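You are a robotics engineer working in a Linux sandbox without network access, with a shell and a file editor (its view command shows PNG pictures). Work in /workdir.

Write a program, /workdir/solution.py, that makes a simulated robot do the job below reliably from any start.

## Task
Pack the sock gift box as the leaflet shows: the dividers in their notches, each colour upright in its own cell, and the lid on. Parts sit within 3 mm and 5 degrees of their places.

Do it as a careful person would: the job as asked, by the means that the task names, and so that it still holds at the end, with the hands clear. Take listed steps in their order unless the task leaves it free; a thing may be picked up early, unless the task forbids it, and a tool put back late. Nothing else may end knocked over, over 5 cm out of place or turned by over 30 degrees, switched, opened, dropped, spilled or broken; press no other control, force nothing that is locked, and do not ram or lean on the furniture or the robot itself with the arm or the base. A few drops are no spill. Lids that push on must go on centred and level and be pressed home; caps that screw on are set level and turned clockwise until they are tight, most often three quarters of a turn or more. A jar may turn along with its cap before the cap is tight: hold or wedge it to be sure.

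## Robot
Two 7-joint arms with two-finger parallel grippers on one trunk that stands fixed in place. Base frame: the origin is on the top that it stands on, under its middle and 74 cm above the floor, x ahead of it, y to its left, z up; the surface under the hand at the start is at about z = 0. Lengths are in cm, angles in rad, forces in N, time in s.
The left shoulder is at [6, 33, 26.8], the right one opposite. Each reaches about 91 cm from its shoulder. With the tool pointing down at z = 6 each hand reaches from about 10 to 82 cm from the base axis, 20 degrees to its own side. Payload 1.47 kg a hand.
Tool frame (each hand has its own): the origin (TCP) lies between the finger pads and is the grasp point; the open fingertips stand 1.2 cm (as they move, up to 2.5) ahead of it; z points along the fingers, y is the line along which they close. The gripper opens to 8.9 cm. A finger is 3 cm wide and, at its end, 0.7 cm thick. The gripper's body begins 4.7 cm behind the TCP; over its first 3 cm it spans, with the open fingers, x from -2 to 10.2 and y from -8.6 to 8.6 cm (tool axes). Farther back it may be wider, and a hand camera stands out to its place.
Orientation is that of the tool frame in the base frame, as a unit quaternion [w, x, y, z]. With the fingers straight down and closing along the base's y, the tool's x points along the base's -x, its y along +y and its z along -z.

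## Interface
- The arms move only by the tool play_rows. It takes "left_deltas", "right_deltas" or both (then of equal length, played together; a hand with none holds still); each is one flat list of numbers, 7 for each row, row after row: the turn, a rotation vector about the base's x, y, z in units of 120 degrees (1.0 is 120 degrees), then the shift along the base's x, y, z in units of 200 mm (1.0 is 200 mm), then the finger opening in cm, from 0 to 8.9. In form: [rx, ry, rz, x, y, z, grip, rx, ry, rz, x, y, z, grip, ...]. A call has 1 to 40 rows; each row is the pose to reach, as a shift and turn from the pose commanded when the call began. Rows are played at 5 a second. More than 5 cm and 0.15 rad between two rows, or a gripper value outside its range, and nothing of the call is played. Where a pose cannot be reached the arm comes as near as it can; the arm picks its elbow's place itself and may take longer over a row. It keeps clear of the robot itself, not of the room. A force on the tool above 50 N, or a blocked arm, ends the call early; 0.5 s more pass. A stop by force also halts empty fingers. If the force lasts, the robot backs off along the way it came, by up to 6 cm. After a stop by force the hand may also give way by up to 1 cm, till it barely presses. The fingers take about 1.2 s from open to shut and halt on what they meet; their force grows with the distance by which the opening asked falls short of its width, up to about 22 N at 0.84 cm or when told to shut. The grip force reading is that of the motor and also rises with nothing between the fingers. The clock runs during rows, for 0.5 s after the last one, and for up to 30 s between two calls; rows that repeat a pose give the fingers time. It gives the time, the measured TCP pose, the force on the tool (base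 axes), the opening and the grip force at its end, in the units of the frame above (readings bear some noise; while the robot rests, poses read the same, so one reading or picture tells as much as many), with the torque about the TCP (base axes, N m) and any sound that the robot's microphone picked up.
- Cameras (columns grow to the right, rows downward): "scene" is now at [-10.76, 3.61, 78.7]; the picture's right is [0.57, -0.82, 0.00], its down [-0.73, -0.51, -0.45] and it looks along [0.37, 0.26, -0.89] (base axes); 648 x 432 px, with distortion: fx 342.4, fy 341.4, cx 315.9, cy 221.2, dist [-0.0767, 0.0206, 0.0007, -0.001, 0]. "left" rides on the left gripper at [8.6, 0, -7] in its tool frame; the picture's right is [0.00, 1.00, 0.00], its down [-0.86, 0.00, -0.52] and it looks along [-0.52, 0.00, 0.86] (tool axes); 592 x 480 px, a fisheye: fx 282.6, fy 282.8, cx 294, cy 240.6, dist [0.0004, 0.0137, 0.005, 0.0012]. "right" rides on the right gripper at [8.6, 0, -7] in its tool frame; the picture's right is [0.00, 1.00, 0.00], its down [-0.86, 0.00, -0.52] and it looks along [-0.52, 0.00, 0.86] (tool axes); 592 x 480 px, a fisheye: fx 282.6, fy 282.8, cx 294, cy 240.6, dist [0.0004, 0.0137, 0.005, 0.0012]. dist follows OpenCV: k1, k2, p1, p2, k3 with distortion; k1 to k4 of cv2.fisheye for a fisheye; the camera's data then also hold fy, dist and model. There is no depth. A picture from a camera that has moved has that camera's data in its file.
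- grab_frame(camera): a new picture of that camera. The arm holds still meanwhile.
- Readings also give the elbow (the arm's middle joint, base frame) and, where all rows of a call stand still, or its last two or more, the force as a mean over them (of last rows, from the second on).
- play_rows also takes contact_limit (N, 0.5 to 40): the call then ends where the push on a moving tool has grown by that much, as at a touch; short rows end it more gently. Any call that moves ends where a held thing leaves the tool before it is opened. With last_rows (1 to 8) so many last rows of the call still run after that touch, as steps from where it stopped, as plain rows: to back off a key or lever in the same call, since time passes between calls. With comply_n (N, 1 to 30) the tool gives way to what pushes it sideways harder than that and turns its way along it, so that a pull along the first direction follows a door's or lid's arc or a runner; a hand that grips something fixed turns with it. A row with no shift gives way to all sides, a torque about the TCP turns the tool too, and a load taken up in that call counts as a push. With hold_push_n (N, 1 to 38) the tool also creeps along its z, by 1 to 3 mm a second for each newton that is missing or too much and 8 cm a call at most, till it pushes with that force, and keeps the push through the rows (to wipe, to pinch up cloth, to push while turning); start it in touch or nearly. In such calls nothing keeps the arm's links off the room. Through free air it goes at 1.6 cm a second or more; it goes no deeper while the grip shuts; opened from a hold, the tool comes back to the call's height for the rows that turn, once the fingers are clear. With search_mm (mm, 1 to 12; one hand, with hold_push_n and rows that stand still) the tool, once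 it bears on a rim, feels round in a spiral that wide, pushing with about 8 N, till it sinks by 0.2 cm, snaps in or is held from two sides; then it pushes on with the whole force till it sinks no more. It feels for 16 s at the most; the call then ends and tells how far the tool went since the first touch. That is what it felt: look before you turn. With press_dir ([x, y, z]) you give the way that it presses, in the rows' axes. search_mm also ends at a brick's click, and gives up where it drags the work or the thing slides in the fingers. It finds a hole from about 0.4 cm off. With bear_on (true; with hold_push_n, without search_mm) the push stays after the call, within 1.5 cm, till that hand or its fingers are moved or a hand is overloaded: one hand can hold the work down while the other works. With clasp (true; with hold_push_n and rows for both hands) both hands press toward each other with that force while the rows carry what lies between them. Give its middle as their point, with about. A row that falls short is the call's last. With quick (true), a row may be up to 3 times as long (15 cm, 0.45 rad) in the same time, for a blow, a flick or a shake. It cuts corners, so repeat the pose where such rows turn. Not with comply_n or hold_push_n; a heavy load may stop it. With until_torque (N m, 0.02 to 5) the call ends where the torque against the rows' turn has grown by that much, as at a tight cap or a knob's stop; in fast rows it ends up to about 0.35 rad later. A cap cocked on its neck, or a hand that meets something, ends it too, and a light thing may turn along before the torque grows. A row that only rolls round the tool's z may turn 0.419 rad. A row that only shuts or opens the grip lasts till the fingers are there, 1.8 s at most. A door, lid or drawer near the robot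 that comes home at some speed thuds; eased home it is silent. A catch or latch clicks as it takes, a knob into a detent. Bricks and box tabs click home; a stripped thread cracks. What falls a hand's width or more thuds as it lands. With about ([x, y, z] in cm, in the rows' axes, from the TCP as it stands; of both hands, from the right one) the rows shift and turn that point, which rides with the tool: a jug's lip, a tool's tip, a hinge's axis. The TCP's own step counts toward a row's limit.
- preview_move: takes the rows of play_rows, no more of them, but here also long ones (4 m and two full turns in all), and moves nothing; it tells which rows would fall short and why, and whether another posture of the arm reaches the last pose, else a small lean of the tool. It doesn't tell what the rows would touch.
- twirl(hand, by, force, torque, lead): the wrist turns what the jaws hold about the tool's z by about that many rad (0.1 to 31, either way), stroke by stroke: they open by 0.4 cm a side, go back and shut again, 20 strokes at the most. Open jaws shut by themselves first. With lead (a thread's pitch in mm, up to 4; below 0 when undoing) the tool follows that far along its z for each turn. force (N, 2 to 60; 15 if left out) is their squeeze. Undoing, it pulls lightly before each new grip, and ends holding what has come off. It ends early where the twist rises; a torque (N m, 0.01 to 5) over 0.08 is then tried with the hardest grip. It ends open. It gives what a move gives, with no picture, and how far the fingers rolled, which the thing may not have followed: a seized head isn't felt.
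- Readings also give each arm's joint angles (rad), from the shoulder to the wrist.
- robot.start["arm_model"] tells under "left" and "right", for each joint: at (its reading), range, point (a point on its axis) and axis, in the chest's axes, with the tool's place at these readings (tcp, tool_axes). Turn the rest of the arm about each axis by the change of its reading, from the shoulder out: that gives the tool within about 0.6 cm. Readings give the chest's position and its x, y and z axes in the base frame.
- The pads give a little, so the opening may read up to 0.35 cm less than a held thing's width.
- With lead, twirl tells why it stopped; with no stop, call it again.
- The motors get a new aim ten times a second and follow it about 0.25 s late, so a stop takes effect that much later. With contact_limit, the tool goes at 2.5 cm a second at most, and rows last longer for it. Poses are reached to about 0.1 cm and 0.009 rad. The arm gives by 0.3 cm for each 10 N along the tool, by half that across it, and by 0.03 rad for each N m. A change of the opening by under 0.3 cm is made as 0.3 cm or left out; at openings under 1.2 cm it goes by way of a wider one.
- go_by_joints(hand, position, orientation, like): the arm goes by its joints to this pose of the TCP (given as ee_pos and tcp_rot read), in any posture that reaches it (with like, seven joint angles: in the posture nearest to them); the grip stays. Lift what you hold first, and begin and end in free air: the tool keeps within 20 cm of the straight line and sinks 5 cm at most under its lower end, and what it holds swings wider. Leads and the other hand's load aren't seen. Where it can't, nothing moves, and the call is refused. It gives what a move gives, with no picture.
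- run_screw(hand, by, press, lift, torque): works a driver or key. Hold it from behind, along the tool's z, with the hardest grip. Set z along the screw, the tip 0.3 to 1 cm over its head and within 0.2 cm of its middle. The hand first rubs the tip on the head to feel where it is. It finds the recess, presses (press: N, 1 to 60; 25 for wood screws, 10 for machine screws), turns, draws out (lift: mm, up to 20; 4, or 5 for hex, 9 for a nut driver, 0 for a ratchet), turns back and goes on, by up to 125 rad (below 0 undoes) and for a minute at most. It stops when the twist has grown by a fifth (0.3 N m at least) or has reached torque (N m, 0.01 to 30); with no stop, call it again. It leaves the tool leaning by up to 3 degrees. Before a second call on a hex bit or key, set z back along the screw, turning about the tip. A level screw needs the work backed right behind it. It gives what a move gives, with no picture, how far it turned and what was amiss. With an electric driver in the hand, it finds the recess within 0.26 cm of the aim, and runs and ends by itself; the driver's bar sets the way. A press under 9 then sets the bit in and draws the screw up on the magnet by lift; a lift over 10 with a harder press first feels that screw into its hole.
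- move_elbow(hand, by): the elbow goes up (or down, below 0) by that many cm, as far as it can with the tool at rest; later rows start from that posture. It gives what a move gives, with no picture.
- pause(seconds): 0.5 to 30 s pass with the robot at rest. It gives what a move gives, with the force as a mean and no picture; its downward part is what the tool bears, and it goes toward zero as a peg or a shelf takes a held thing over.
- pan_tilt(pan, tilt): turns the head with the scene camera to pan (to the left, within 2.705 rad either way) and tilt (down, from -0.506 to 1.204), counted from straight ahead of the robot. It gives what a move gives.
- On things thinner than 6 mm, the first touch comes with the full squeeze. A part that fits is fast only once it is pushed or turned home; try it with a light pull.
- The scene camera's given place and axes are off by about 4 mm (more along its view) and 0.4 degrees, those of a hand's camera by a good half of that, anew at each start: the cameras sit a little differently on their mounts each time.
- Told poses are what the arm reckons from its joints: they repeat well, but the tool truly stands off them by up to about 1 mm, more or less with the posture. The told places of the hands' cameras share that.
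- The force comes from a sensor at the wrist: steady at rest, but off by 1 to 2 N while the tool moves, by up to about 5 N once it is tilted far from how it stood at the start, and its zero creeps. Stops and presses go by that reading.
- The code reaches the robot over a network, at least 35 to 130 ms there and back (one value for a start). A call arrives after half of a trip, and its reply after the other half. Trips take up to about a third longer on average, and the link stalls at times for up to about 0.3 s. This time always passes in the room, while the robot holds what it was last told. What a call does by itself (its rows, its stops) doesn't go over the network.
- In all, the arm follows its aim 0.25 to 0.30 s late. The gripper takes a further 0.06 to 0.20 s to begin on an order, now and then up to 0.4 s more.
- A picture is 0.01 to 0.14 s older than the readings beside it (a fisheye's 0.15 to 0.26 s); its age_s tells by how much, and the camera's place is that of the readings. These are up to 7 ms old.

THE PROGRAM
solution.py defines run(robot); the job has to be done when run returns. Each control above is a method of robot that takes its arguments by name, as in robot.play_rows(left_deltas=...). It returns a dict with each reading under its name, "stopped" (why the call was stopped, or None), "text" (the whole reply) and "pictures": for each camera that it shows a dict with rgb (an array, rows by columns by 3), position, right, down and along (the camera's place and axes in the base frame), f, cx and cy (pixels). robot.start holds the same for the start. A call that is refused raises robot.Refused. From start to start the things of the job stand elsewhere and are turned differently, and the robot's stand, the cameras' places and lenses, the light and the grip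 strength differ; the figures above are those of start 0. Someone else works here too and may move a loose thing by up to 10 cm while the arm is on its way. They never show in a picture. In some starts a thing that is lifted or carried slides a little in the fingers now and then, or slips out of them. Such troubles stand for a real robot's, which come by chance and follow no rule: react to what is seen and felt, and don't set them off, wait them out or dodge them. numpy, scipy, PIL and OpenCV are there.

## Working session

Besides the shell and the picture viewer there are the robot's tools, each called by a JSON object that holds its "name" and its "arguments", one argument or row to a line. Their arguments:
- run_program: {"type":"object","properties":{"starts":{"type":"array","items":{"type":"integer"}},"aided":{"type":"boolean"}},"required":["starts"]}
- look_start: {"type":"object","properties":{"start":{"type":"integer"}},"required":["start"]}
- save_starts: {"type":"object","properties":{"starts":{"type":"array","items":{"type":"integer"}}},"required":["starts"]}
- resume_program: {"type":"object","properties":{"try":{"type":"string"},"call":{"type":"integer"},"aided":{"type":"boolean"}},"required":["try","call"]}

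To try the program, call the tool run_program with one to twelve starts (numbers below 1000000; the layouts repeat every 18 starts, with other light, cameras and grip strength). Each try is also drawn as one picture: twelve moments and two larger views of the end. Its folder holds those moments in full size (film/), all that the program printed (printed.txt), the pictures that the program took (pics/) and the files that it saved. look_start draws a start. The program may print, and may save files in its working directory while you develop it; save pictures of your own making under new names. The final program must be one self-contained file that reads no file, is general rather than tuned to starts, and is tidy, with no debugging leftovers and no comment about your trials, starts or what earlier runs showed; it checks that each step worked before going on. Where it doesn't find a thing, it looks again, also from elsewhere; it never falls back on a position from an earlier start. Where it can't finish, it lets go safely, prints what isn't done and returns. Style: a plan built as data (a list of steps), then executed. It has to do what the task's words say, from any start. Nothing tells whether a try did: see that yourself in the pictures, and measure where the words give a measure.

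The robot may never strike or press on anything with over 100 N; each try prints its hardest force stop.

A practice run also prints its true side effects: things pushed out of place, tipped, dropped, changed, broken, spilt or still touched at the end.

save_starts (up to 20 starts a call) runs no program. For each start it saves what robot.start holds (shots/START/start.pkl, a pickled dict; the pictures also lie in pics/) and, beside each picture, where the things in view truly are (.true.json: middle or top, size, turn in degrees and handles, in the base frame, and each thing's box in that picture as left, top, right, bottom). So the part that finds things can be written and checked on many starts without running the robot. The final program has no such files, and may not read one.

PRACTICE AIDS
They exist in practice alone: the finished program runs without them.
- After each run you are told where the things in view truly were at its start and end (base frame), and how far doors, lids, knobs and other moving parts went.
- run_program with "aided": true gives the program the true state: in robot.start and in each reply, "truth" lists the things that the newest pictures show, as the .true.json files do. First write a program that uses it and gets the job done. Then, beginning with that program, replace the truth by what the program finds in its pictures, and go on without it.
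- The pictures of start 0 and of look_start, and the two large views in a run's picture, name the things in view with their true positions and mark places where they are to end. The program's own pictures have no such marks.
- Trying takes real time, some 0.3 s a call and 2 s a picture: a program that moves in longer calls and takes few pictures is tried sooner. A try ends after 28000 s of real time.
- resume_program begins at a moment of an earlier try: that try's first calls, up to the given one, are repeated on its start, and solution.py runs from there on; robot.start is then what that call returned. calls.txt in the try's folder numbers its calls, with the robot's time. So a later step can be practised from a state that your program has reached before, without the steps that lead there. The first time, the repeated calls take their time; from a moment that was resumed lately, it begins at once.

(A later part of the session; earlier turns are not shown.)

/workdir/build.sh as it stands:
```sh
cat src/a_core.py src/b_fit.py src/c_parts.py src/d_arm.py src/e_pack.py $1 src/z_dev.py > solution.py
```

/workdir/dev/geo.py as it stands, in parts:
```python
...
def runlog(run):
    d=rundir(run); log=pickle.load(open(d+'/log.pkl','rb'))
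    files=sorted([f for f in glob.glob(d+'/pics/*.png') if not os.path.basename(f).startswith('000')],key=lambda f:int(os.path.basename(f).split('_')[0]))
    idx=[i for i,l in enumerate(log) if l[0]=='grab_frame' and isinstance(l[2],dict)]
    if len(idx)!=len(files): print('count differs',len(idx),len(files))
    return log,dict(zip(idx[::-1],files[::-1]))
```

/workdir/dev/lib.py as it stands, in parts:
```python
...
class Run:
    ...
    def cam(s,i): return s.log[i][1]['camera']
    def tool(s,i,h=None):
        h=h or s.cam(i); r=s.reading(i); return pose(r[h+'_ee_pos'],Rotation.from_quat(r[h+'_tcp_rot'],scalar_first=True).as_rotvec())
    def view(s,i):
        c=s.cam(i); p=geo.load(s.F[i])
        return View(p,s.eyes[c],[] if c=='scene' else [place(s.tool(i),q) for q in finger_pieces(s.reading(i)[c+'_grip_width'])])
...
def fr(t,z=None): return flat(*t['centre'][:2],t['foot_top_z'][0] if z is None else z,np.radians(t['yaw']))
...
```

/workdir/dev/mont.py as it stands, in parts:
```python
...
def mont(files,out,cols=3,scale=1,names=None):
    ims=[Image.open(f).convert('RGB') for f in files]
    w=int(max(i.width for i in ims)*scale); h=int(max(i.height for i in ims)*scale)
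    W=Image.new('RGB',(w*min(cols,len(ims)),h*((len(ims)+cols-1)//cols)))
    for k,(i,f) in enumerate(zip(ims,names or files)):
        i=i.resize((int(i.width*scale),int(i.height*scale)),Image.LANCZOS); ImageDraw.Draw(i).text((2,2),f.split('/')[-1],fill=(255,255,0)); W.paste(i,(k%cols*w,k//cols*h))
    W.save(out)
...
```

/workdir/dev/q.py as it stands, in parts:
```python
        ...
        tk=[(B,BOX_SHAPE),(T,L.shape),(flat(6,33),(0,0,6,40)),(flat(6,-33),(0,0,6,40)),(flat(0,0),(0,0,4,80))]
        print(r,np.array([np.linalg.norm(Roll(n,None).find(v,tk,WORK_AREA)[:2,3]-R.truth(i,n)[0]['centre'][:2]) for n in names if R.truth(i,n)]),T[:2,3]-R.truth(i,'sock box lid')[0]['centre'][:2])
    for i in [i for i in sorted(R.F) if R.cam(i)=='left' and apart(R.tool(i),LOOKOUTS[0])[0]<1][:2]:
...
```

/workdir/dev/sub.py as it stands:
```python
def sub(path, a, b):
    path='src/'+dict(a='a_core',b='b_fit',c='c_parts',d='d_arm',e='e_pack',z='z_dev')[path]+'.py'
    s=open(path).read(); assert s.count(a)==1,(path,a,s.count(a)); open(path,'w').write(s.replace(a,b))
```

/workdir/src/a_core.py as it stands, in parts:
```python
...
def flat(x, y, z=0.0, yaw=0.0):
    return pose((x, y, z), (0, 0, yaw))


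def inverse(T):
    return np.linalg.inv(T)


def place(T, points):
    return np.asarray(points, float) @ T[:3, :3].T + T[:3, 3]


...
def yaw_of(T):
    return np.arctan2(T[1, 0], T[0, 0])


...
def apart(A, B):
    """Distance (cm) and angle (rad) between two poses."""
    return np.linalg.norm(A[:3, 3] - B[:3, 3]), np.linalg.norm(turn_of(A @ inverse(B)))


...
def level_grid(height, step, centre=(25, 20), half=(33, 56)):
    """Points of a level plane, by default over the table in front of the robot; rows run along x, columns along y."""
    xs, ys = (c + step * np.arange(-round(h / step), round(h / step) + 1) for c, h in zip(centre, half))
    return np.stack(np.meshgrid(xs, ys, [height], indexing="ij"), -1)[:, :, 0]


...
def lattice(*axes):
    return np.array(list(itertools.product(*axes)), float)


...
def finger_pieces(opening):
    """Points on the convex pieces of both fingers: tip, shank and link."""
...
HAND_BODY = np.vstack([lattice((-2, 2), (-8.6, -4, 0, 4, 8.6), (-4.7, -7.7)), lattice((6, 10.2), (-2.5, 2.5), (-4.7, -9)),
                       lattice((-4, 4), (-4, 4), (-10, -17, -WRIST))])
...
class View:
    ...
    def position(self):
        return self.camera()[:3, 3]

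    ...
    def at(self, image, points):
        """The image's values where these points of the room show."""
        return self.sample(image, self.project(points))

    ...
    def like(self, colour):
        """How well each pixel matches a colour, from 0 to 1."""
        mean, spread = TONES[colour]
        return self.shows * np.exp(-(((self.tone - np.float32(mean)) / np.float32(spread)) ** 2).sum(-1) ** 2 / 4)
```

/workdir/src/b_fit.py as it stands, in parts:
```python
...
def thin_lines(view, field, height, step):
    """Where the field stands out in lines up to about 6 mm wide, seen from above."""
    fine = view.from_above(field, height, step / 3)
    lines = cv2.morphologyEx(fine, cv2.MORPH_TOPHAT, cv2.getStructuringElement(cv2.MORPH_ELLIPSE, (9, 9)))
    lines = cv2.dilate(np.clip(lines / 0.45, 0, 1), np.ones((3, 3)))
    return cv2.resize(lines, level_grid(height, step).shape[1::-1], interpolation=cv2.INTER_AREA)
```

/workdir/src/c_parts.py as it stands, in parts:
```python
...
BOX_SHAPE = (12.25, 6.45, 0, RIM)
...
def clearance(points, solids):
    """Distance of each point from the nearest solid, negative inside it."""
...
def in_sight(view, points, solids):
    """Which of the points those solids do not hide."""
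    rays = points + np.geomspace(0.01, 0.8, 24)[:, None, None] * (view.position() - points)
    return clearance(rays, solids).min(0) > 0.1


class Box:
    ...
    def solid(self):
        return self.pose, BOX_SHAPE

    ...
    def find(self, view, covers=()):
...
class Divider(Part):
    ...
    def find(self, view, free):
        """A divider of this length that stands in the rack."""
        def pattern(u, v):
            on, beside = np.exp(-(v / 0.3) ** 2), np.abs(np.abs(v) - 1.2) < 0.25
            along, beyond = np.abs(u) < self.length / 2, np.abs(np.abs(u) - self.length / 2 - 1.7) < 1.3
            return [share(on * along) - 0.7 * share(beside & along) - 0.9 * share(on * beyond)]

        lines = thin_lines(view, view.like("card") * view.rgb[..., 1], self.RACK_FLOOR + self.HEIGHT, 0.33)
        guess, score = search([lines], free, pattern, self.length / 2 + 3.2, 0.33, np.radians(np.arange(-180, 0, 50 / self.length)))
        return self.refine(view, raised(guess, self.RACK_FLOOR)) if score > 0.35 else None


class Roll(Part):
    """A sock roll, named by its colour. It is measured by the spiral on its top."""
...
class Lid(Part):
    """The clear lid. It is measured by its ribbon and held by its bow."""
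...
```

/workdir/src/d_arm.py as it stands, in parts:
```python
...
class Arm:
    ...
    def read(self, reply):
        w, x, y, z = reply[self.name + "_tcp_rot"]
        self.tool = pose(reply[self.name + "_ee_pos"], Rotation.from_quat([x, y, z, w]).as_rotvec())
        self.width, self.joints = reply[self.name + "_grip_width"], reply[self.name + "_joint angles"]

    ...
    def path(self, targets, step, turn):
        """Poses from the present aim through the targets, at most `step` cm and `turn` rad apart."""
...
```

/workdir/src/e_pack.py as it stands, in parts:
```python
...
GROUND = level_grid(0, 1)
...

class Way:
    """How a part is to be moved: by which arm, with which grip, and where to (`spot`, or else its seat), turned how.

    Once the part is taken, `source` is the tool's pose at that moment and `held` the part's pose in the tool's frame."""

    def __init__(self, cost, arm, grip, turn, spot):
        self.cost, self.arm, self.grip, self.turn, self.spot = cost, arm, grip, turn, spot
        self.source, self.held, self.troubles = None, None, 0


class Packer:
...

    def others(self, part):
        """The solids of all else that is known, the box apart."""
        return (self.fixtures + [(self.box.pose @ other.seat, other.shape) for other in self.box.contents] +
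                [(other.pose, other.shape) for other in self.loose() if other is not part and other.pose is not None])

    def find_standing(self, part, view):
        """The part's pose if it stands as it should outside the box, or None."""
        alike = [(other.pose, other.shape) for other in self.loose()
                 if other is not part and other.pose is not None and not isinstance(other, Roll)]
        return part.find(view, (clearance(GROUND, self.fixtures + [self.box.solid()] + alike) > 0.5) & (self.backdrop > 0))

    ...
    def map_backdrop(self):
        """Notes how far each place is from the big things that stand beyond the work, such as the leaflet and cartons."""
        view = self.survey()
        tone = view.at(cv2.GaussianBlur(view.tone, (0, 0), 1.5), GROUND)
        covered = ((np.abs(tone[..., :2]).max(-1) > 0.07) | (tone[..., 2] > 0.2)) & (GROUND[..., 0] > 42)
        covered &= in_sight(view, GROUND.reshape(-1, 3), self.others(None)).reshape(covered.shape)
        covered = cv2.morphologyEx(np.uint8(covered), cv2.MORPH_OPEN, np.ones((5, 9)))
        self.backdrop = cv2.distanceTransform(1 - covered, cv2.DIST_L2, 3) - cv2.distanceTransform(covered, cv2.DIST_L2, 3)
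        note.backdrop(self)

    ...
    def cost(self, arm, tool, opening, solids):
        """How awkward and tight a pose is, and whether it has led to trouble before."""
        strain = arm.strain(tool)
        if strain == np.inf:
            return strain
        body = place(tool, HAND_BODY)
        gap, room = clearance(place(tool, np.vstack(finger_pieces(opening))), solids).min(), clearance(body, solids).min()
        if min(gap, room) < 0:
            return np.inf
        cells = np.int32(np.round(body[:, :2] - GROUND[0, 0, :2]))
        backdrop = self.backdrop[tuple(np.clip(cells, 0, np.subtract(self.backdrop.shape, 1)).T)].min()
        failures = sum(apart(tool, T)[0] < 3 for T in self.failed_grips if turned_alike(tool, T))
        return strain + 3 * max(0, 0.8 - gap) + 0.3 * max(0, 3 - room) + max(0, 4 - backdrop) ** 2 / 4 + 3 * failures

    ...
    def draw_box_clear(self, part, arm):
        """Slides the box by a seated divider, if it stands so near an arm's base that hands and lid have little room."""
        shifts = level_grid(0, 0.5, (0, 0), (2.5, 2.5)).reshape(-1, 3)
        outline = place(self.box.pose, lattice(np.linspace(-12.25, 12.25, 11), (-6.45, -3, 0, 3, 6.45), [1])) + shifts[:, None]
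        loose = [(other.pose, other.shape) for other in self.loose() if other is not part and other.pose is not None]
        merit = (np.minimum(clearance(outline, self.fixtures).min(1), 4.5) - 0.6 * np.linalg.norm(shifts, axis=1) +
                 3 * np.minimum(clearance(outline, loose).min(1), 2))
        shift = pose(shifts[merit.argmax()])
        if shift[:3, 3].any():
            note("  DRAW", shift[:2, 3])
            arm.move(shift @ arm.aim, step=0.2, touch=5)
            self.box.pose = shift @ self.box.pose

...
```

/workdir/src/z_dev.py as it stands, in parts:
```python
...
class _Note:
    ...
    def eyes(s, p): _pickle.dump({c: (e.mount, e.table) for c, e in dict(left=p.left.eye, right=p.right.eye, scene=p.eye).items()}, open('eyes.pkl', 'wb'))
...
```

```bash
cd /workdir && sed -n 421,900p src/e_pack.py
```

```text
        taker.travel(backed(tool, 6), tool[2, 3])
        if not taker.move(tool, step=0.5, touch=4):
            raise Trouble(f"the hands met while passing the {part.name}")
        taker.grip(part, part.width)
        giver.let_go(giver.width + 2)
        giver.move(backed(giver.aim, 6), step=1)

    def stand_up(self, part, way):
        """The right hand takes a divider that the left holds flat by its end, and turns it upright for the left."""
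        left, right = self.arms
        self.make_way(left)
        upright, by_end = EXCHANGE @ flat(part.length / 2, 0, -part.HEIGHT / 2), EXCHANGE @ tool_down(0, 0, 0, np.pi, -np.pi / 2)
        rolls = [[EXCHANGE @ pose(turn=(roll * share, 0, 0)) @ inverse(EXCHANGE) for share in np.linspace(1, 0, 7)]
                 for roll in (np.pi / 2, -np.pi / 2)]
        options = [(roll, roll[0] @ upright @ turn @ inverse(way.held)) for roll in rolls for turn in part.turns]
        roll, tool = max(options, key=lambda option: option[1][:3, 0] @ EXCHANGE[:3, 0] - option[1][2, 2])
        left.travel(tool, tool[2, 3])
        self.pass_on(part, left, right, roll[0] @ by_end)
        right.move(*(T @ by_end for T in roll))
        ways = [way for way in self.ways(part, left, upright, None) if way.grip[2, 2] < -0.99 and way.grip[0, 3] >= 0]
        if not ways:
            raise Trouble(f"the left arm does not reach the {part.name}'s seat")
        way = min(ways, key=lambda way: way.cost)
        self.pass_on(part, right, left, upright @ way.grip)
        way.source, way.held, self.way = self.way.source, inverse(way.grip), way
        right.go_to_rest()

    # The steps

    def pack(self, part):
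        """Moves the part until it is seen to sit in its seat."""
        for _ in range(5):
            if not any(arm.holding for arm in self.arms):
                if self.sits(part):
                    return self.box.contents.append(part)
                self.locate(part)
                self.pick(part, self.choose(part))
            move = self.put_in if self.way.spot is None else self.stand_up if isinstance(part, Divider) else self.relay
            move(part, self.way)
        raise Trouble(f"the {part.name} does not sit right")

    def recheck(self):
        """Looks once more at all rolls before the lid goes on, and packs again what has been disturbed."""
        view = self.face(place(self.box.pose, 2 * Y), yaw_of(self.box.pose) + np.pi / 2, CLEAR)
        if view is None:
            raise Trouble("no hand gets a view of the box")
        self.see_box(view)
        for part in [part for part in self.box.contents if isinstance(part, Roll)]:
            seat = self.box.pose @ part.seat
            found = part.refine(view, seat)
            note.check(part, seat, found)
            if found is None or apart(found, seat)[0] > 0.25:
                note("RECHECK", part.name)
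                self.box.contents.remove(part)
                part.lose(seat)
        for part in self.loose():
            if isinstance(part, Roll):
                self.pack(part)

    def back_off(self, for_good=False):
        """Takes the arms to their rest. A part is kept in hand through one trouble; else it is put back."""
        self.robot.pause(seconds=1.5)
        for arm in self.arms:
            arm.move(arm.aim)
            if arm.opening == 0 and arm.width > 0.15:
                part, carrier = arm.holding, arm is self.way.arm
                self.way.troubles += 1
                if for_good or not part or not carrier or self.way.troubles > 1:
                    self.set_down(arm, self.way.source if carrier else raised(arm.aim, -8))
                    if part:
                        part.lose(arm.aim)
            arm.rise(19)
        self.make_way()

    def attempt(self, action, *arguments):
        """Does one step, several times if need be. Gives None, or what kept it from being done."""
        reason = None
        for _ in range(6):
            try:
                if reason:
                    self.back_off()
                action(*arguments)
                return None
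            except (Trouble, self.robot.Refused) as trouble:
                note("TROUBLE", trouble)
                reason = str(trouble)
        return reason


def run(robot):
    parts = [Divider("long divider", flat(0, 0, FLOOR), 23.5)]
    parts += [Divider("short divider", flat(x * PITCH, 0, FLOOR, np.pi / 2), 11.9) for x in (1, 0, -1)]
    parts += [Roll(colour, flat((k % 4 - 1.5) * PITCH, (0.5 - k // 4) * PITCH, FLOOR)) for k, colour in enumerate(COLOURS)]
    lid = Lid("lid", flat(0, 0, SHOULDER))
    packer = Packer(robot, parts + [lid])
    note.packer = packer
    plan = [(packer.get_ready,), (packer.find_box,), (packer.calibrate, packer.right), (packer.calibrate, packer.left), (packer.map_backdrop,)]
    plan += [(packer.pack, part) for part in parts] + [(packer.recheck,), (packer.pack, lid), (packer.survey,)]
    for step in plan:
        if packer.attempt(*step):
            note("FAILED", step[0].__name__, [getattr(a, "name", "") for a in step[1:]])
            print("FAILED")
            packer.attempt(packer.back_off, True)
            break
```

```bash
cd /workdir && cat dev/lib.py dev/sub.py dev/n.sh dev/calls.py dev/mont.py; ls runs 2>/dev/null | tail -5; ls
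```

```text
import sys; sys.path.insert(0,'dev')
import geo,os,time,collections
exec(open(os.environ.get('SOL','solution.py')).read())
np.set_printoptions(precision=3,suppress=True,linewidth=220)
class Run:
    def __init__(s,n):
        s.log,s.F=geo.runlog(n); s.eyes={c:Eye() for c in('left','right','scene')}; s.dir=geo.rundir(n)
        if os.path.exists(s.dir+'/eyes.pkl'):
            for c,(m,t) in geo.pickle.load(open(s.dir+'/eyes.pkl','rb')).items(): s.eyes[c].mount,s.eyes[c].table=m,t
        else:
            for c in s.eyes: View(geo.load(s.dir+f'/pics/000_{c}.png'),s.eyes[c])
    def reading(s,i):
        while not(isinstance(s.log[i][2],dict) and 'left_ee_pos' in s.log[i][2]): i-=1
        return s.log[i][2]
    def cam(s,i): return s.log[i][1]['camera']
    def tool(s,i,h=None):
        h=h or s.cam(i); r=s.reading(i); return pose(r[h+'_ee_pos'],Rotation.from_quat(r[h+'_tcp_rot'],scalar_first=True).as_rotvec())
    def view(s,i):
        c=s.cam(i); p=geo.load(s.F[i])
        return View(p,s.eyes[c],[] if c=='scene' else [place(s.tool(i),q) for q in finger_pieces(s.reading(i)[c+'_grip_width'])])
    def truth(s,i,name): return [t for t in s.log[i][2].get('truth',[]) if name==t['name'] or name+' sock roll'==t['name']]
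def fr(t,z=None): return flat(*t['centre'][:2],t['foot_top_z'][0] if z is None else z,np.radians(t['yaw']))
def draw(v,pts_cols,box=None,k=3,gamma=.8):
    x0,y0,x1,y1=box or (0,0,*v.rgb.shape[1::-1])
    im=cv2.resize((255*(v.lens['rgb'][y0:y1,x0:x1]/255.)**gamma).astype(np.uint8),None,fx=k,fy=k,interpolation=cv2.INTER_CUBIC)
    for P,c in pts_cols:
        if P.shape[-1]==3: P=v.project(P)
        for p in P.reshape(-1,2): cv2.circle(im,tuple(int(a) for a in np.round((p-[x0,y0]+.5)*k-.5)),1,c,-1)
    return im
def sub(path, a, b):
    path='src/'+dict(a='a_core',b='b_fit',c='c_parts',d='d_arm',e='e_pack',z='z_dev')[path]+'.py'
    s=open(path).read(); assert s.count(a)==1,(path,a,s.count(a)); open(path,'w').write(s.replace(a,b))
# notable lines of a run's notes
for d in runs/$1*; do echo "== $d"; grep -E "SLI|STOP|TROUBLE|MOVED|FAILED|none|None|SEEK|seek|RECHECK|DROP|DRAW|at grip|relay" $d/notes.txt | cut -c1-${2:-150}; done
import sys,geo,numpy as np
log,F=geo.runlog(sys.argv[1]); a,b=int(sys.argv[2]),int(sys.argv[3])
for i in range(a,min(b+1,len(log))):
    n,kw,r=log[i]
    if not isinstance(r,dict): print(i,n,'REFUSED',r); continue
    h='left' if 'left_deltas' in kw or kw.get('hand')=='left' else 'right'
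    if n in('play_rows','go_by_joints','pause'):
        print(i,n[:4],h,len(kw.get(h+'_deltas',[]))//7,'t',r['time'],r[h+'_ee_pos'],'F',r[h+'_contact_force'],'M',r[h+'_moment'],'w',r[h+'_grip_width'],r['stopped'] or '',[(k,r[k]) for k in r if k not in log[0][2] and 'allow' not in k and 'mean force' not in k and k!='truth'] or '', *([r[h+'_joint angles']] if len(sys.argv)>4 else []))
    elif n=='grab_frame': print(i,'pic',kw['camera'])
    else: print(i,n,r['text'][:200])
import sys,os
from PIL import Image, ImageDraw
import geo
def mont(files,out,cols=3,scale=1,names=None):
    ims=[Image.open(f).convert('RGB') for f in files]
    w=int(max(i.width for i in ims)*scale); h=int(max(i.height for i in ims)*scale)
    W=Image.new('RGB',(w*min(cols,len(ims)),h*((len(ims)+cols-1)//cols)))
    for k,(i,f) in enumerate(zip(ims,names or files)):
        i=i.resize((int(i.width*scale),int(i.height*scale)),Image.LANCZOS); ImageDraw.Draw(i).text((2,2),f.split('/')[-1],fill=(255,255,0)); W.paste(i,(k%cols*w,k//cols*h))
    W.save(out)
if __name__=='__main__':
    if os.path.exists('out/z.png'): os.remove('out/z.png')
    run,cols,scale=sys.argv[1],int(sys.argv[2]),float(sys.argv[3])
    log,F=geo.runlog(run)
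    mont([F[int(n)] for n in sys.argv[4:]],'out/z.png',cols,scale,sys.argv[4:])
019_start13
019_start14
019_start15
019_start16
019_start17
build.sh
dev
out
pics
runs
shots
solution.py
src
src_v1
src_v2
start0
```

```bash
cd /workdir && cat > dev/bd.py <<'E'
exec(open('dev/lib.py').read())
import glob
ims=[]
for n in sys.argv[1:]:
    R=Run(n)
    i=[k for k,l in enumerate(R.log) if l[0]=='grab_frame' and l[1]['camera']=='scene'][1]
    v=R.view(i)
    fixtures=[(flat(6,s*33),(0,0,6,40)) for s in (1,-1)]+[(flat(0,0),(0,0,4,80))]
    loose=[(fr(t),Roll.shape) for t in R.log[i][2]['truth'] if 'roll' in t['name']]+[(fr(t),Lid.shape) for t in R.log[i][2]['truth'] if 'lid' in t['name']]
    tone=v.at(cv2.GaussianBlur(v.tone,(0,0),1.5),GROUND)
    im=cv2.resize(np.uint8(np.clip(v.at(v.rgb,GROUND)*100,0,255)),None,fx=4,fy=4)
    for solids,c in ((loose+fixtures,(255,0,0)),(loose,(0,255,0))):
        cov=((np.abs(tone[...,:2]).max(-1)>0.07)|(tone[...,2]>0.2))&(GROUND[...,0]>42)
        cov&=in_sight(v,GROUND.reshape(-1,3),solids).reshape(cov.shape)
        cov=cv2.morphologyEx(np.uint8(cov),cv2.MORPH_OPEN,np.ones((5,9)))
        cs,_=cv2.findContours(cv2.resize(cov,None,fx=4,fy=4,interpolation=0),cv2.RETR_LIST,1)
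        cv2.drawContours(im,cs,-1,c,3 if c[0] else 1)
    ims.append(im[::-1,::-1]); print(v.position())
cv2.imwrite('out/z.png',np.vstack([np.hstack(ims[:3]),np.hstack(ims[3:])])[...,::-1])
E
python dev/bd.py 19_11 19_13 19_14 19_15 19_16 19_17
```

```text
[-10.13   2.47  78.7 ]
[-10.14   2.48  78.7 ]
[-10.14   2.47  78.7 ]
[-10.13   2.48  78.71]
[-10.13   2.48  78.72]
[-10.13   2.48  78.71]
```

View /workdir/out/z.png

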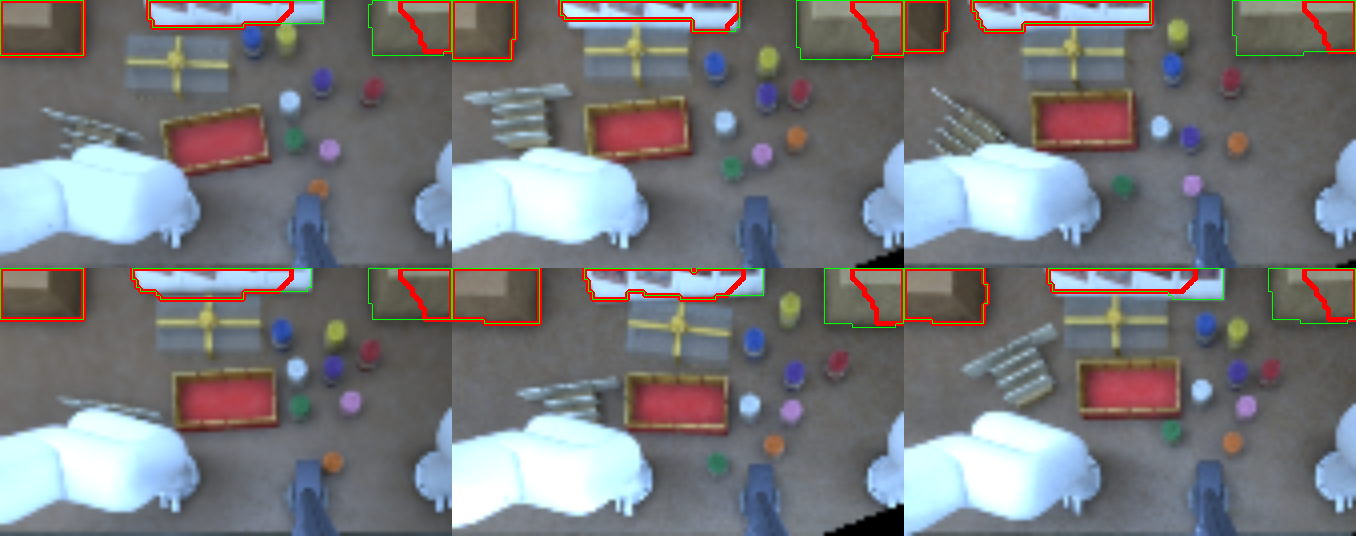

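```bash
cd /workdir && cat > /tmp/p.py <<'E'
exec(open('dev/sub.py').read())
sub('e','''    def others(self, part):
        """The solids of all else that is known, the box apart."""
        return (self.fixtures + [(self.box.pose @ other.seat, other.shape) for other in self.box.contents] +
                [(other.pose, other.shape) for other in self.loose() if other is not part and other.pose is not None])
''','''    def standing(self, but=None):
        """The solids of the loose parts whose poses are known."""
        return [(part.pose, part.shape) for part in self.loose() if part is not but and part.pose is not None]

    def others(self, part):
        """The solids of all else that is known, the box apart."""
        return self.fixtures + self.standing(part) + [(self.box.pose @ other.seat, other.shape) for other in self.box.contents]
''')
sub('e','''(clearance(GROUND, self.fixtures + [self.box.solid()] + alike) > 0.5)''','''(clearance(GROUND + 2 * Z, self.fixtures + [self.box.solid()] + alike) > 1)''')
sub('e','''GROUND.reshape(-1, 3), self.others(None))''','''GROUND.reshape(-1, 3), self.standing())''')
sub('e','''        body = place(tool, HAND_BODY)
        gap, room = clearance(place(tool, np.vstack(finger_pieces(opening))), solids).min(), clearance(body, solids).min()
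''','''        body, fingers = place(tool, HAND_BODY), place(tool, np.vstack(finger_pieces(opening)))
        gap, room = clearance(fingers, solids).min(), clearance(body, solids).min()
''')
sub('e','''        cells = np.int32(np.round(body[:, :2] - GROUND[0, 0, :2]))
        backdrop = self.backdrop[tuple(np.clip(cells, 0, np.subtract(self.backdrop.shape, 1)).T)].min()
''','''        backdrop = on_map(self.backdrop, np.vstack([body, fingers])).min()
''')
sub('e','''

class Way:''','''

def on_map(values, points):
    """What a map laid out like GROUND holds under these points."""
    cells = np.int32(np.round(points[:, :2] - GROUND[0, 0, :2]))
    return values[tuple(np.clip(cells, 0, np.subtract(values.shape, 1)).T)]


class Way:''')
sub('e','''        loose = [(other.pose, other.shape) for other in self.loose() if other is not part and other.pose is not None]
''','')
sub('e','clearance(outline, loose)','clearance(outline, self.standing(part))')
E
python /tmp/p.py; sh dev/n.sh 019_start13; sh dev/n.sh 019_start14 200; sh dev/n.sh 018_start07 200
```

```text
== runs/019_start13
92 TROUBLE the short divider is not where it was
102   SEEK short divider [30.28 56.18  1.2 ] (([26.9 , 55.81,  3.1 ]), 0) truth [([23.6, 55.6, 3.1], -84.0, 0), ([26.9, 55.9, 3.1], -84.0, 0)]
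133 TROUBLE the short divider is not where it was
143   SEEK short divider [26.9  55.81  1.2 ] (([23.51, 55.46,  3.1 ]), 0) truth [([23.6, 55.6, 3.1], -84.0, 0)]
233 TROUBLE the fingers met something on the way to the yellow
246   SEEK yellow [39.5  -2.25  0.  ] (([46.7, -7.5,  3.1]), 0) truth [([46.8, -7.4, 3.1], 5.0, 0)]
250 TROUBLE the yellow is not where it was
260   SEEK yellow [46.7 -7.5  0. ] (([46.81, -7.43,  3.1 ]), 0) truth [([46.8, -7.4, 3.1], 5.0, 0)]
266 TROUBLE the fingers met something on the way to the yellow
276   SEEK yellow [46.81 -7.43  0.  ] (([46.81, -7.43,  3.1 ]), 0) truth [([46.8, -7.4, 3.1], 5.0, 0)]
== runs/019_start14
92 TROUBLE the short divider is not where it was
115     seek 0.59 31562
115   SEEK short divider [23.68 57.01  1.2 ] (([20.8 , 58.98,  4.22]), 5) truth [([18.1, 61.0, 3.1], -125.0, 0), ([20.9, 59.0, 3.1], -125.0, 0)]
130   SLID [-0.05 -0.03  0.95] -2.3 err [-0.02 -0.08 -0.02] tilt 3 vs 2.6
133   SLID [-0.04 -0.03  0.98] -2.4 err [ 0.04 -0.04 -0.04] tilt 0 vs 0.3
140   DRAW [-0.5  0. ]
169     seek 0.45 17642
169   SEEK short divider [28 30  0] (([38.11, 38.34,  5.22]), 111) truth [([26.5, 29.5, 2.3], -178.0, 0), ([26.8, 23.6, 2.3], 2.0, 0)]
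171 TROUBLE no arm reaches the short divider and its place
192     seek 0.67 64459
192   SEEK short divider [39.88 38.35  5.92] (([52.52, 19.66,  2.01]), 28) truth [([26.5, 29.5, 2.3], -178.0, 0), ([26.8, 23.6, 2.3], 2.0, 0)]
192 TROUBLE no arm reaches the short divider and its place
203     seek 0.55 43901
203   SEEK short divider [51.63 19.55  0.34] (([61.61, 13.06,  3.17]), 19) truth []
205 TROUBLE no arm reaches the short divider and its place
216     seek 0.71 31696
216   SEEK short divider [61.97 13.58  1.37] (([52.47, 19.36,  2.15]), 28) truth []
216 TROUBLE no arm reaches the short divider and its place
227     seek 0.59 42232
227   SEEK short divider [51.58 19.35  0.47] (([60.15, 13.36,  4.62]), 29) truth []
233 TROUBLE the short divider is not where it was
247     seek 0.53 63298
247   SEEK short divider [60.46 12.49  2.96] (([61.24,  1.87,  8.7 ]), 21) truth []
247 TROUBLE no arm reaches the short divider and its place
247 FAILED pack ['short divider']
== runs/018_start07*grep: runs/018_start07*/notes.txt: No such file or directory
```

```bash
cd /workdir && python dev/calls.py 19_14 143 170 | cut -c1-120; python - <<'E'
exec(open('dev/lib.py').read())
R=Run('19_14')
print([i for i in range(143,170) if i in R.F])
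E
```

```text
143 play left 3 t 269.3 [29.38, 29.63, 5.54] F [0.1, -0.2, 0.4] M [0.03, 0.01, 0.01] w 1.99  
144 play left 7 t 271.4 [29.4, 29.61, 12.55] F [0.2, 0.1, 0.3] M [-0.02, 0.03, 0.0] w 1.99  
145 pic left
146 pic right
147 play right 23 t 277.2 [36.92, -41.32, 27.99] F [0.8, 0.3, 0.1] M [-0.04, 0.13, -0.01] w 0.0  
148 play left 13 t 280.5 [23.98, 54.0, 21.02] F [0.1, 0.0, 0.5] M [0.0, 0.01, 0.01] w 1.99  
149 pic left
150 play left 18 t 285.5 [24.02, 56.06, 20.97] F [0.1, -0.1, 0.4] M [0.01, 0.0, 0.0] w 1.99  
151 pic left
152 play left 18 t 290.4 [33.98, 49.94, 21.0] F [-0.3, 0.1, 0.6] M [-0.02, -0.04, 0.0] w 1.99  
153 pic left
154 play left 13 t 294.5 [30.01, 25.0, 20.98] F [0.0, 0.1, 0.4] M [-0.02, -0.02, 0.0] w 1.99  
155 pic left
156 preview_move every row is in reach
157 play left 6 t 297.7 [28.0, 29.99, 20.99] F [-0.1, -0.5, 0.3] M [0.08, -0.03, 0.0] w 0.0  
158 pic left
159 preview_move every row is in reach
160 play left 22 t 303.6 [28.0, 30.01, 20.99] F [0.2, -0.1, 0.6] M [0.02, 0.03, 0.0] w 0.0  
161 pic left
162 preview_move left hand would fall short: row 5, 6 (row 5: joint 6, 7 at its end (1 is at the shoulder); short by 0.1
163 preview_move left hand would fall short: row 6, 7 (row 6: joint 6, 7 at its end (1 is at the shoulder); short by 0.1
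164 play left 23 t 310.0 [17.48, 59.47, 21.92] F [0.1, -0.1, 0.6] M [0.02, 0.01, 0.0] w 0.0  
165 play left 7 t 312.1 [11.22, 62.54, 22.0] F [-0.2, 0.0, 0.2] M [0.0, -0.04, 0.0] w 0.0  
166 go_b left 0 t 313.4 [11.16, 62.6, 21.99] F [-0.7, 0.0, 0.4] M [0.01, -0.09, -0.01] w 0.0  
167 preview_move every row is in reach
168 play right 35 t 321.2 [28.02, 29.96, 21.01] F [0.4, 0.4, 0.0] M [-0.06, 0.07, -0.01] w 0.0  
169 pic right
170 preview_move left hand would fall short: row 3, 4 (row 3: the arm would meet the other arm; short by 3.6 cm and 0.07
[145, 146, 149, 151, 153, 155, 158, 161, 169]
```

```bash
cd /workdir && python dev/mont.py 19_14 3 0.8 149 151 153
```

```text
(no output)
```

View /workdir/out/z.png

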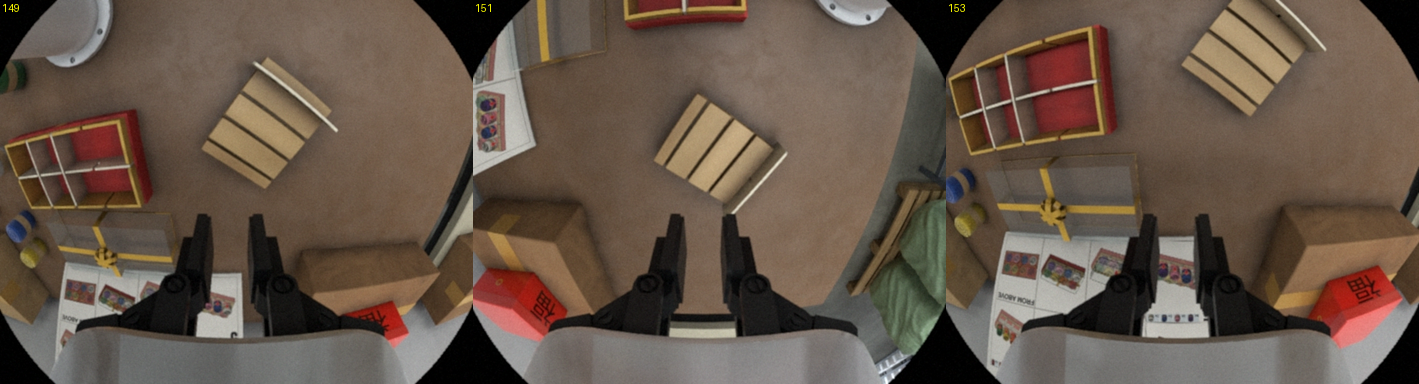

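```bash
cd /workdir && sh build.sh && cat > /tmp/t.py <<'E'
exec(open('dev/lib.py').read())
R=Run('19_14')
d=Divider('short divider',flat(0,0),11.9)
_s=search
def search(*a):
    r=_s(*a); print('   search',r[0][:3,3],np.degrees(yaw_of(r[0])),r[1]); return r
_a=align
def align(*a):
    r=_a(*a); print('   align',r[0][:3,3],np.degrees(yaw_of(r[0])),r[1]); return r
for i in (149,151,153):
    v=R.view(i); print(i,[(t['centre'],t['yaw']) for t in R.log[i][2]['truth'] if 'short' in t['name']])
    box=[t for t in R.log[i][2]['truth'] if t['name']=='sock box'][0]
    free=clearance(GROUND+2*Z,[(fr(box),BOX_SHAPE)])>1
    d.find(v,free); d.find(v,free&(GROUND[...,0]<45))
E
python /tmp/t.py
```

```text
149 [([18.0, 61.0, 3.1], -125.0), ([26.5, 29.5, 2.3], -178.0), ([26.8, 23.6, 2.3], 2.0)]
   search [56.02 12.74  0.  ] -37.14285714285717 0.5361138
   align [54.866 13.766  1.2  ] -43.25650288731557 0.3157894736842105
   search [13.45 59.93  0.  ] -163.19327731092437 0.32016528
151 [([18.0, 61.0, 3.1], -125.0), ([26.5, 29.5, 2.3], -178.0), ([26.8, 23.6, 2.3], 2.0)]
   search [17.08 59.6   0.  ] -125.37815126050423 0.5067298
   align [17.14  59.562  1.2  ] -124.68242554061865 0.0
   search [17.08 59.6   0.  ] -125.37815126050423 0.5067298
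   align [17.14  59.562  1.2  ] -124.68242554061865 0.0
153 [([18.0, 61.0, 3.1], -125.0), ([26.5, 29.5, 2.3], -178.0), ([26.8, 23.6, 2.3], 2.0)]
   search [54.37 14.06  0.  ] -45.54621848739498 0.5457162
   align [55.312 12.766  1.2  ] -40.923650286658166 0.5
   search [20.71 64.88  0.  ] -125.37815126050423 0.44167164
   align [20.781 64.832  1.2  ] -125.04880881736645 0.0
```

```bash
cd /workdir && cat > /tmp/t.py <<'E'
exec(open('dev/lib.py').read())
R=Run('19_14')
d=Divider('short divider',flat(0,0),11.9)
rows=[]
for i in (149,151,153):
    v=R.view(i)
    t=[t for t in R.log[i][2]['truth'] if 'short' in t['name']][0]
    T=fr(t)
    top=place(T,lattice(np.linspace(-5,5,6),[0],[3.8]))
    print(v.at(v.tone,top), v.at(v.shows,top))
    g=level_grid(5,0.11,(20,58),(14,14))
    a=np.clip(v.at(v.rgb,g)*80,0,255); b=v.at(v.like('card')*v.rgb[...,1],g)*100
    L=thin_lines(v,v.like('card')*v.rgb[...,1],5,0.33); G=level_grid(5,0.33)
    px=((g[...,[1,0]]-G[0,0,[1,0]])/0.33).astype(np.float32)
    c=cv2.remap(L,px,None,1)*255
    rows.append(np.hstack([a,np.dstack([b]*3),np.dstack([c]*3)]))
cv2.imwrite('out/z.png',np.uint8(np.clip(np.vstack(rows),0,255))[...,::-1])
print(R.eyes['left'].table)
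E
python /tmp/t.py
```

```text
[[-0.163 -0.111  0.896]
 [-0.146 -0.084  0.909]
 [-0.147 -0.08   0.906]
 [-0.153 -0.074  0.885]
 [-0.151 -0.083  0.848]
 [-0.152 -0.079  0.868]] [1. 1. 1. 1. 1. 1.]
[[-0.109 -0.109 -1.087]
 [-0.135 -0.099  0.777]
 [-0.169 -0.099  0.839]
 [-0.143 -0.101  0.834]
 [-0.152 -0.097  0.829]
 [-0.152 -0.089  0.794]] [0. 1. 1. 1. 1. 1.]
[[-0.157 -0.1    0.897]
 [-0.163 -0.099  0.885]
 [-0.153 -0.107  0.871]
 [-0.164 -0.093  0.86 ]
 [ 0.     0.     0.   ]
 [ 0.     0.     0.   ]] [1. 1. 1. 1. 0. 0.]
[101.55   83.313  68.111]
```

View /workdir/out/z.png

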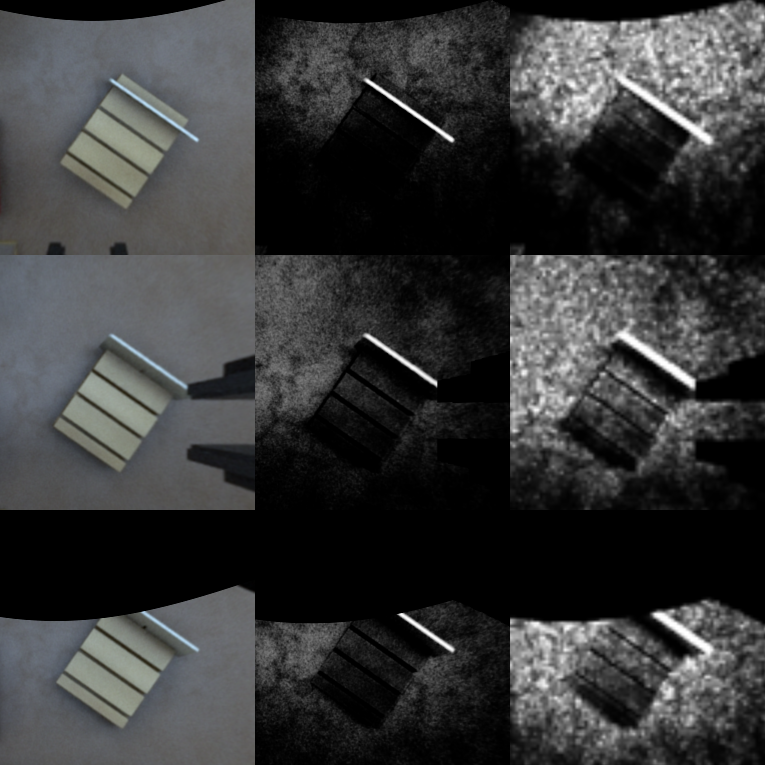

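```bash
cd /workdir && cat > /tmp/t.py <<'E'
exec(open('dev/lib.py').read())
import glob
for d in sorted(glob.glob('runs/01[6-9]*')):
    n=d.split('/')[1]; n=f"{int(n[:3])}_{int(n.split('start')[1])}"
    try: R=Run(n)
    except Exception as e: print(n,e); continue
    out=[];side=[];tab=[];rack=[]
    for i in R.F:
        if i==0 or R.cam(i)!='left' or R.tool(i)[2,3]<20 or R.tool(i)[1,3]<45: continue
        v=R.view(i)
        for t in R.log[i][2]['truth']:
            if 'divider' in t['name'] and t['centre'][2]>3 and t['tilt']<2:
                T=fr(t); top=place(T,lattice(np.linspace(-5,5,6),[0],[3.8]))
                if v.at(v.shows,top).min()>.5:
                    out.append(np.median(v.at(v.tone,top),0))
                    e=place(inverse(T),v.position())
                    if abs(e[1])>8: side.append(np.median(v.at(v.tone,place(T,lattice(np.linspace(-5,5,6),[.15*np.sign(e[1])],[2.6]))),0))
        g=level_grid(0,.3,(20,70),(12,4)); s=v.at(v.shows,g)>.9
        tab.append(v.at(v.tone,g)[s])
    if out:
        tab=np.vstack(tab)
        print(n,'top',np.min(out,0).round(2),np.max(out,0).round(2),'side',np.mean(side,0).round(2) if side else '', 'table',np.percentile(tab,5,0).round(2),np.percentile(tab,95,0).round(2))
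E
python /tmp/t.py
```

```text
16_0 top [-0.19 -0.15  0.91] [-0.18 -0.13  0.99] side [-0.11 -0.04  0.01] table [-0.07 -0.09  0.08] [ 0.   -0.    0.36]
16_3 top [-0.15 -0.08  0.6 ] [-0.13 -0.06  0.63] side [-0.11 -0.03  0.07] table [-0.04 -0.07  0.11] [0.02 0.01 0.36]
16_5 top [-0.15 -0.07  0.53] [-0.14 -0.06  0.84] side [-0.12 -0.    0.03] table [-0.02 -0.02 -0.1 ] [0.03 0.06 0.26]
17_2 top [-0.17 -0.12  0.69] [-0.15 -0.1   1.05] side [-0.13 -0.05  0.15] table [-0.03 -0.05  0.02] [0.01 0.01 0.37]
17_3 top [-0.17 -0.11  0.65] [-0.12 -0.05  0.89] side [-0.12 -0.03  0.1 ] table [-0.04 -0.07  0.07] [0.02 0.01 0.34]
17_6 top [-0.18 -0.12  0.82] [-0.17 -0.1   0.91] side [-0.09  0.01 -0.11] table [-0.04 -0.06  0.08] [0.01 0.01 0.37]
17_7 top [-0.21 -0.17  0.89] [-0.19 -0.15  0.96] side  table [-0.05 -0.09  0.15] [-0.01 -0.03  0.37]
17_8 top [-0.17 -0.11  0.83] [-0.16 -0.1   0.99] side [-0.08  0.02 -0.18] table [-0.03 -0.05  0.11] [0.02 0.01 0.35]
17_9 top [-0.19 -0.12  0.63] [-0.18 -0.09  0.75] side [-0.09  0.02 -0.18] table [-0.04 -0.04 -0.03] [0.03 0.05 0.25]
18_10 top [-0.1  -0.02  0.26] [-0.09  0.    0.44] side [-0.12 -0.02  0.05] table [-0.01 -0.02  0.  ] [0.03 0.04 0.27]
18_11 top [-0.22 -0.16  0.71] [-0.19 -0.14  0.92] side [-0.1   0.   -0.24] table [-0.06 -0.08  0.07] [-0.01 -0.02  0.29]
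18_12 top [-0.18 -0.1   0.51] [-0.17 -0.08  0.89] side [-0.1 -0.  -0.1] table [-0.12 -0.05 -0.19] [0.02 0.03 0.36]
18_6 top [-0.18 -0.12  0.78] [-0.16 -0.09  0.88] side [-0.09  0.01 -0.09] table [-0.04 -0.06  0.08] [0.01 0.01 0.37]
18_7 top [-0.21 -0.17  0.89] [-0.2  -0.15  0.98] side  table [-0.05 -0.09  0.1 ] [ 0.   -0.01  0.37]
18_8 top [-0.17 -0.11  0.86] [-0.16 -0.1   0.98] side [-0.07  0.02 -0.16] table [-0.03 -0.06  0.12] [0.02 0.01 0.36]
19_11 top [-0.22 -0.16  0.71] [-0.19 -0.13  0.93] side [-0.12 -0.03 -0.11] table [-0.07 -0.09  0.05] [-0.   -0.01  0.36]
19_13 top [-0.19 -0.14  0.81] [-0.18 -0.12  1.  ] side [-0.15 -0.07  0.14] table [-0.05 -0.08  0.18] [-0.   -0.    0.41]
19_14 top [-0.18 -0.11  0.69] [-0.14 -0.07  0.95] side [-0.12 -0.04  0.09] table [-0.06 -0.08  0.13] [0.01 0.02 0.38]
19_15 top [-0.19 -0.13  0.76] [-0.17 -0.11  0.9 ] side [-0.07  0.03 -0.17] table [-0.03 -0.06  0.07] [0.02 0.03 0.28]
19_16 top [-0.19 -0.14  0.72] [-0.16 -0.1   1.02] side [-0.11 -0.04  0.06] table [-0.05 -0.08  0.12] [ 0.   -0.01  0.37]
19_17 top [-0.16 -0.11  0.73] [-0.15 -0.1   0.85] side [-0.12 -0.04 -0.07] table [-0.05 -0.08  0.14] [-0.   -0.01  0.36]
```

```bash
cd /workdir && cat > /tmp/p.py <<'E'
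exec(open('dev/sub.py').read())
sub('c','''thin_lines(view, view.like("card") * view.rgb[..., 1], self.RACK_FLOOR''','''thin_lines(view, view.rgb[..., 2], self.RACK_FLOOR''')
E
cat > dev/tfind.py <<'E'
exec(open('dev/lib.py').read())
import glob
tot=miss=0
for d in sorted(sum((glob.glob('runs/'+a+'*') for a in sys.argv[1:]),[])):
    n=d.split('/')[1]; n=f"{int(n[:3])}_{int(n.split('start')[1])}"
    R=Run(n)
    for i in R.F:
        if i==0 or R.cam(i)!='left' or R.tool(i)[2,3]<20 or R.tool(i)[1,3]<45: continue
        v=R.view(i); tr=R.log[i][2]['truth']
        T=[t for t in tr if 'divider' in t['name'] and t['centre'][2]>3 and t['tilt']<2]
        solids=[(fr(t),BOX_SHAPE) for t in tr if t['name']=='sock box']+[(fr(t),Lid.shape) for t in tr if 'lid' in t['name']]+[(flat(6,33),(0,0,6,40))]
        res=[]
        for t in sorted(T,key=lambda t:t['name']):
            p=Divider(t['name'],flat(0,0),23.5 if 'long' in t['name'] else 11.9)
            P=p.find(v,(clearance(GROUND+2*Z,solids)>1)&(GROUND[...,0]<46))
            if P is None: res.append('MISS'); miss+=1
            else:
                solids.append((P,p.shape)); e=min(np.linalg.norm(P[:2,3]-u['centre'][:2]) for u in T if u['name']==t['name']); res.append('%.2f'%e if e<.4 else 'BAD %.1f'%e)
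            tot+=1
        if any(r[0] in 'MB' for r in res): print(n,i,R.tool(i)[:2,3].round(),res)
print(tot,miss)
E
python dev/tfind.py 016 017 018 019; python /tmp/p.py; sh build.sh;  python dev/tfind.py 016 017 018 019
```

```text
16_5 30 [24. 56.] ['MISS', '0.18', '0.12', '0.12']
16_5 28 [24. 54.] ['MISS', '0.10', 'BAD 1.0', '0.20']
17_2 32 [24. 56.] ['MISS', '0.07', '0.10', '0.12']
17_2 30 [24. 54.] ['MISS', '0.05', '0.15', '0.11']
17_3 125 [34. 50.] ['MISS']
17_6 87 [24. 54.] ['0.12', 'MISS', 'MISS']
17_6 29 [24. 54.] ['0.06', '0.14', 'MISS', 'MISS']
17_7 160 [34. 50.] ['MISS']
17_7 158 [24. 56.] ['MISS']
18_11 123 [34. 50.] ['MISS']
18_11 121 [24. 56.] ['MISS']
18_11 61 [24. 56.] ['0.11', '0.16', 'MISS']
18_11 59 [24. 54.] ['0.18', 'BAD 42.3', '0.14']
18_11 30 [24. 54.] ['0.09', '0.06', 'BAD 42.3', '0.09']
18_12 30 [24. 54.] ['MISS', '0.05', '0.08', '0.07']
18_6 58 [24. 54.] ['0.17', '0.10', 'MISS']
18_6 29 [24. 54.] ['0.10', '0.16', 'MISS', 'MISS']
18_7 148 [ 2. 49.] ['MISS']
18_7 121 [34. 50.] ['MISS']
19_11 182 [23. 52.] ['BAD 43.8']
19_11 89 [24. 56.] ['0.01', '0.14', 'MISS']
19_11 87 [24. 54.] ['0.09', 'BAD 42.3', '0.16']
19_11 61 [24. 54.] ['0.13', 'BAD 42.2', '0.15']
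19_11 30 [24. 54.] ['0.13', '0.12', 'BAD 42.2', '0.15']
19_14 153 [34. 50.] ['MISS']
19_14 151 [24. 56.] ['MISS']
19_14 149 [24. 54.] ['MISS']
19_14 106 [24. 57.] ['0.19', 'MISS']
19_14 103 [24. 57.] ['0.12', 'MISS']
19_14 28 [24. 54.] ['0.11', '0.10', '0.16', 'MISS']
19_16 112 [24. 45.] ['MISS', 'MISS']
19_16 109 [24. 45.] ['BAD 43.5', 'MISS']
19_16 62 [34. 50.] ['MISS', 'MISS', 'MISS']
19_16 60 [24. 56.] ['MISS', 'MISS', 'MISS']
19_16 58 [24. 54.] ['0.14', '0.11', 'MISS']
19_16 29 [24. 54.] ['0.17', '0.14', '0.18', 'MISS']
19_17 149 [33. 46.] ['MISS']
19_17 30 [24. 54.] ['0.18', '0.11', '0.05', 'BAD 2.2']
214 39
16_5 30 [24. 56.] ['MISS', '0.12', '0.12', '0.18']
17_7 160 [34. 50.] ['MISS']
17_7 158 [24. 56.] ['MISS']
18_12 30 [24. 54.] ['MISS', '0.05', '0.22', '0.07']
18_7 148 [ 2. 49.] ['MISS']
18_7 121 [34. 50.] ['MISS']
19_14 153 [34. 50.] ['MISS']
19_14 151 [24. 56.] ['BAD 1.2']
19_16 62 [34. 50.] ['0.10', '0.10', 'MISS']
19_17 30 [24. 54.] ['MISS', '0.11', '0.06', '0.05']
214 9
```

```bash
cd /workdir && cat > dev/mm.py <<'E'
import sys; sys.path.insert(0,'dev')
import geo,os
from mont import mont
if os.path.exists('out/z.png'): os.remove('out/z.png')
fs=[geo.runlog(a.split(':')[0])[1][int(a.split(':')[1])] for a in sys.argv[3:]]
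mont(fs,'out/z.png',int(sys.argv[1]),float(sys.argv[2]),sys.argv[3:])
E
python dev/mm.py 3 0.7 16_5:30 17_7:160 17_7:158 18_12:30 19_16:62 19_17:30
```

```text
(no output)
```

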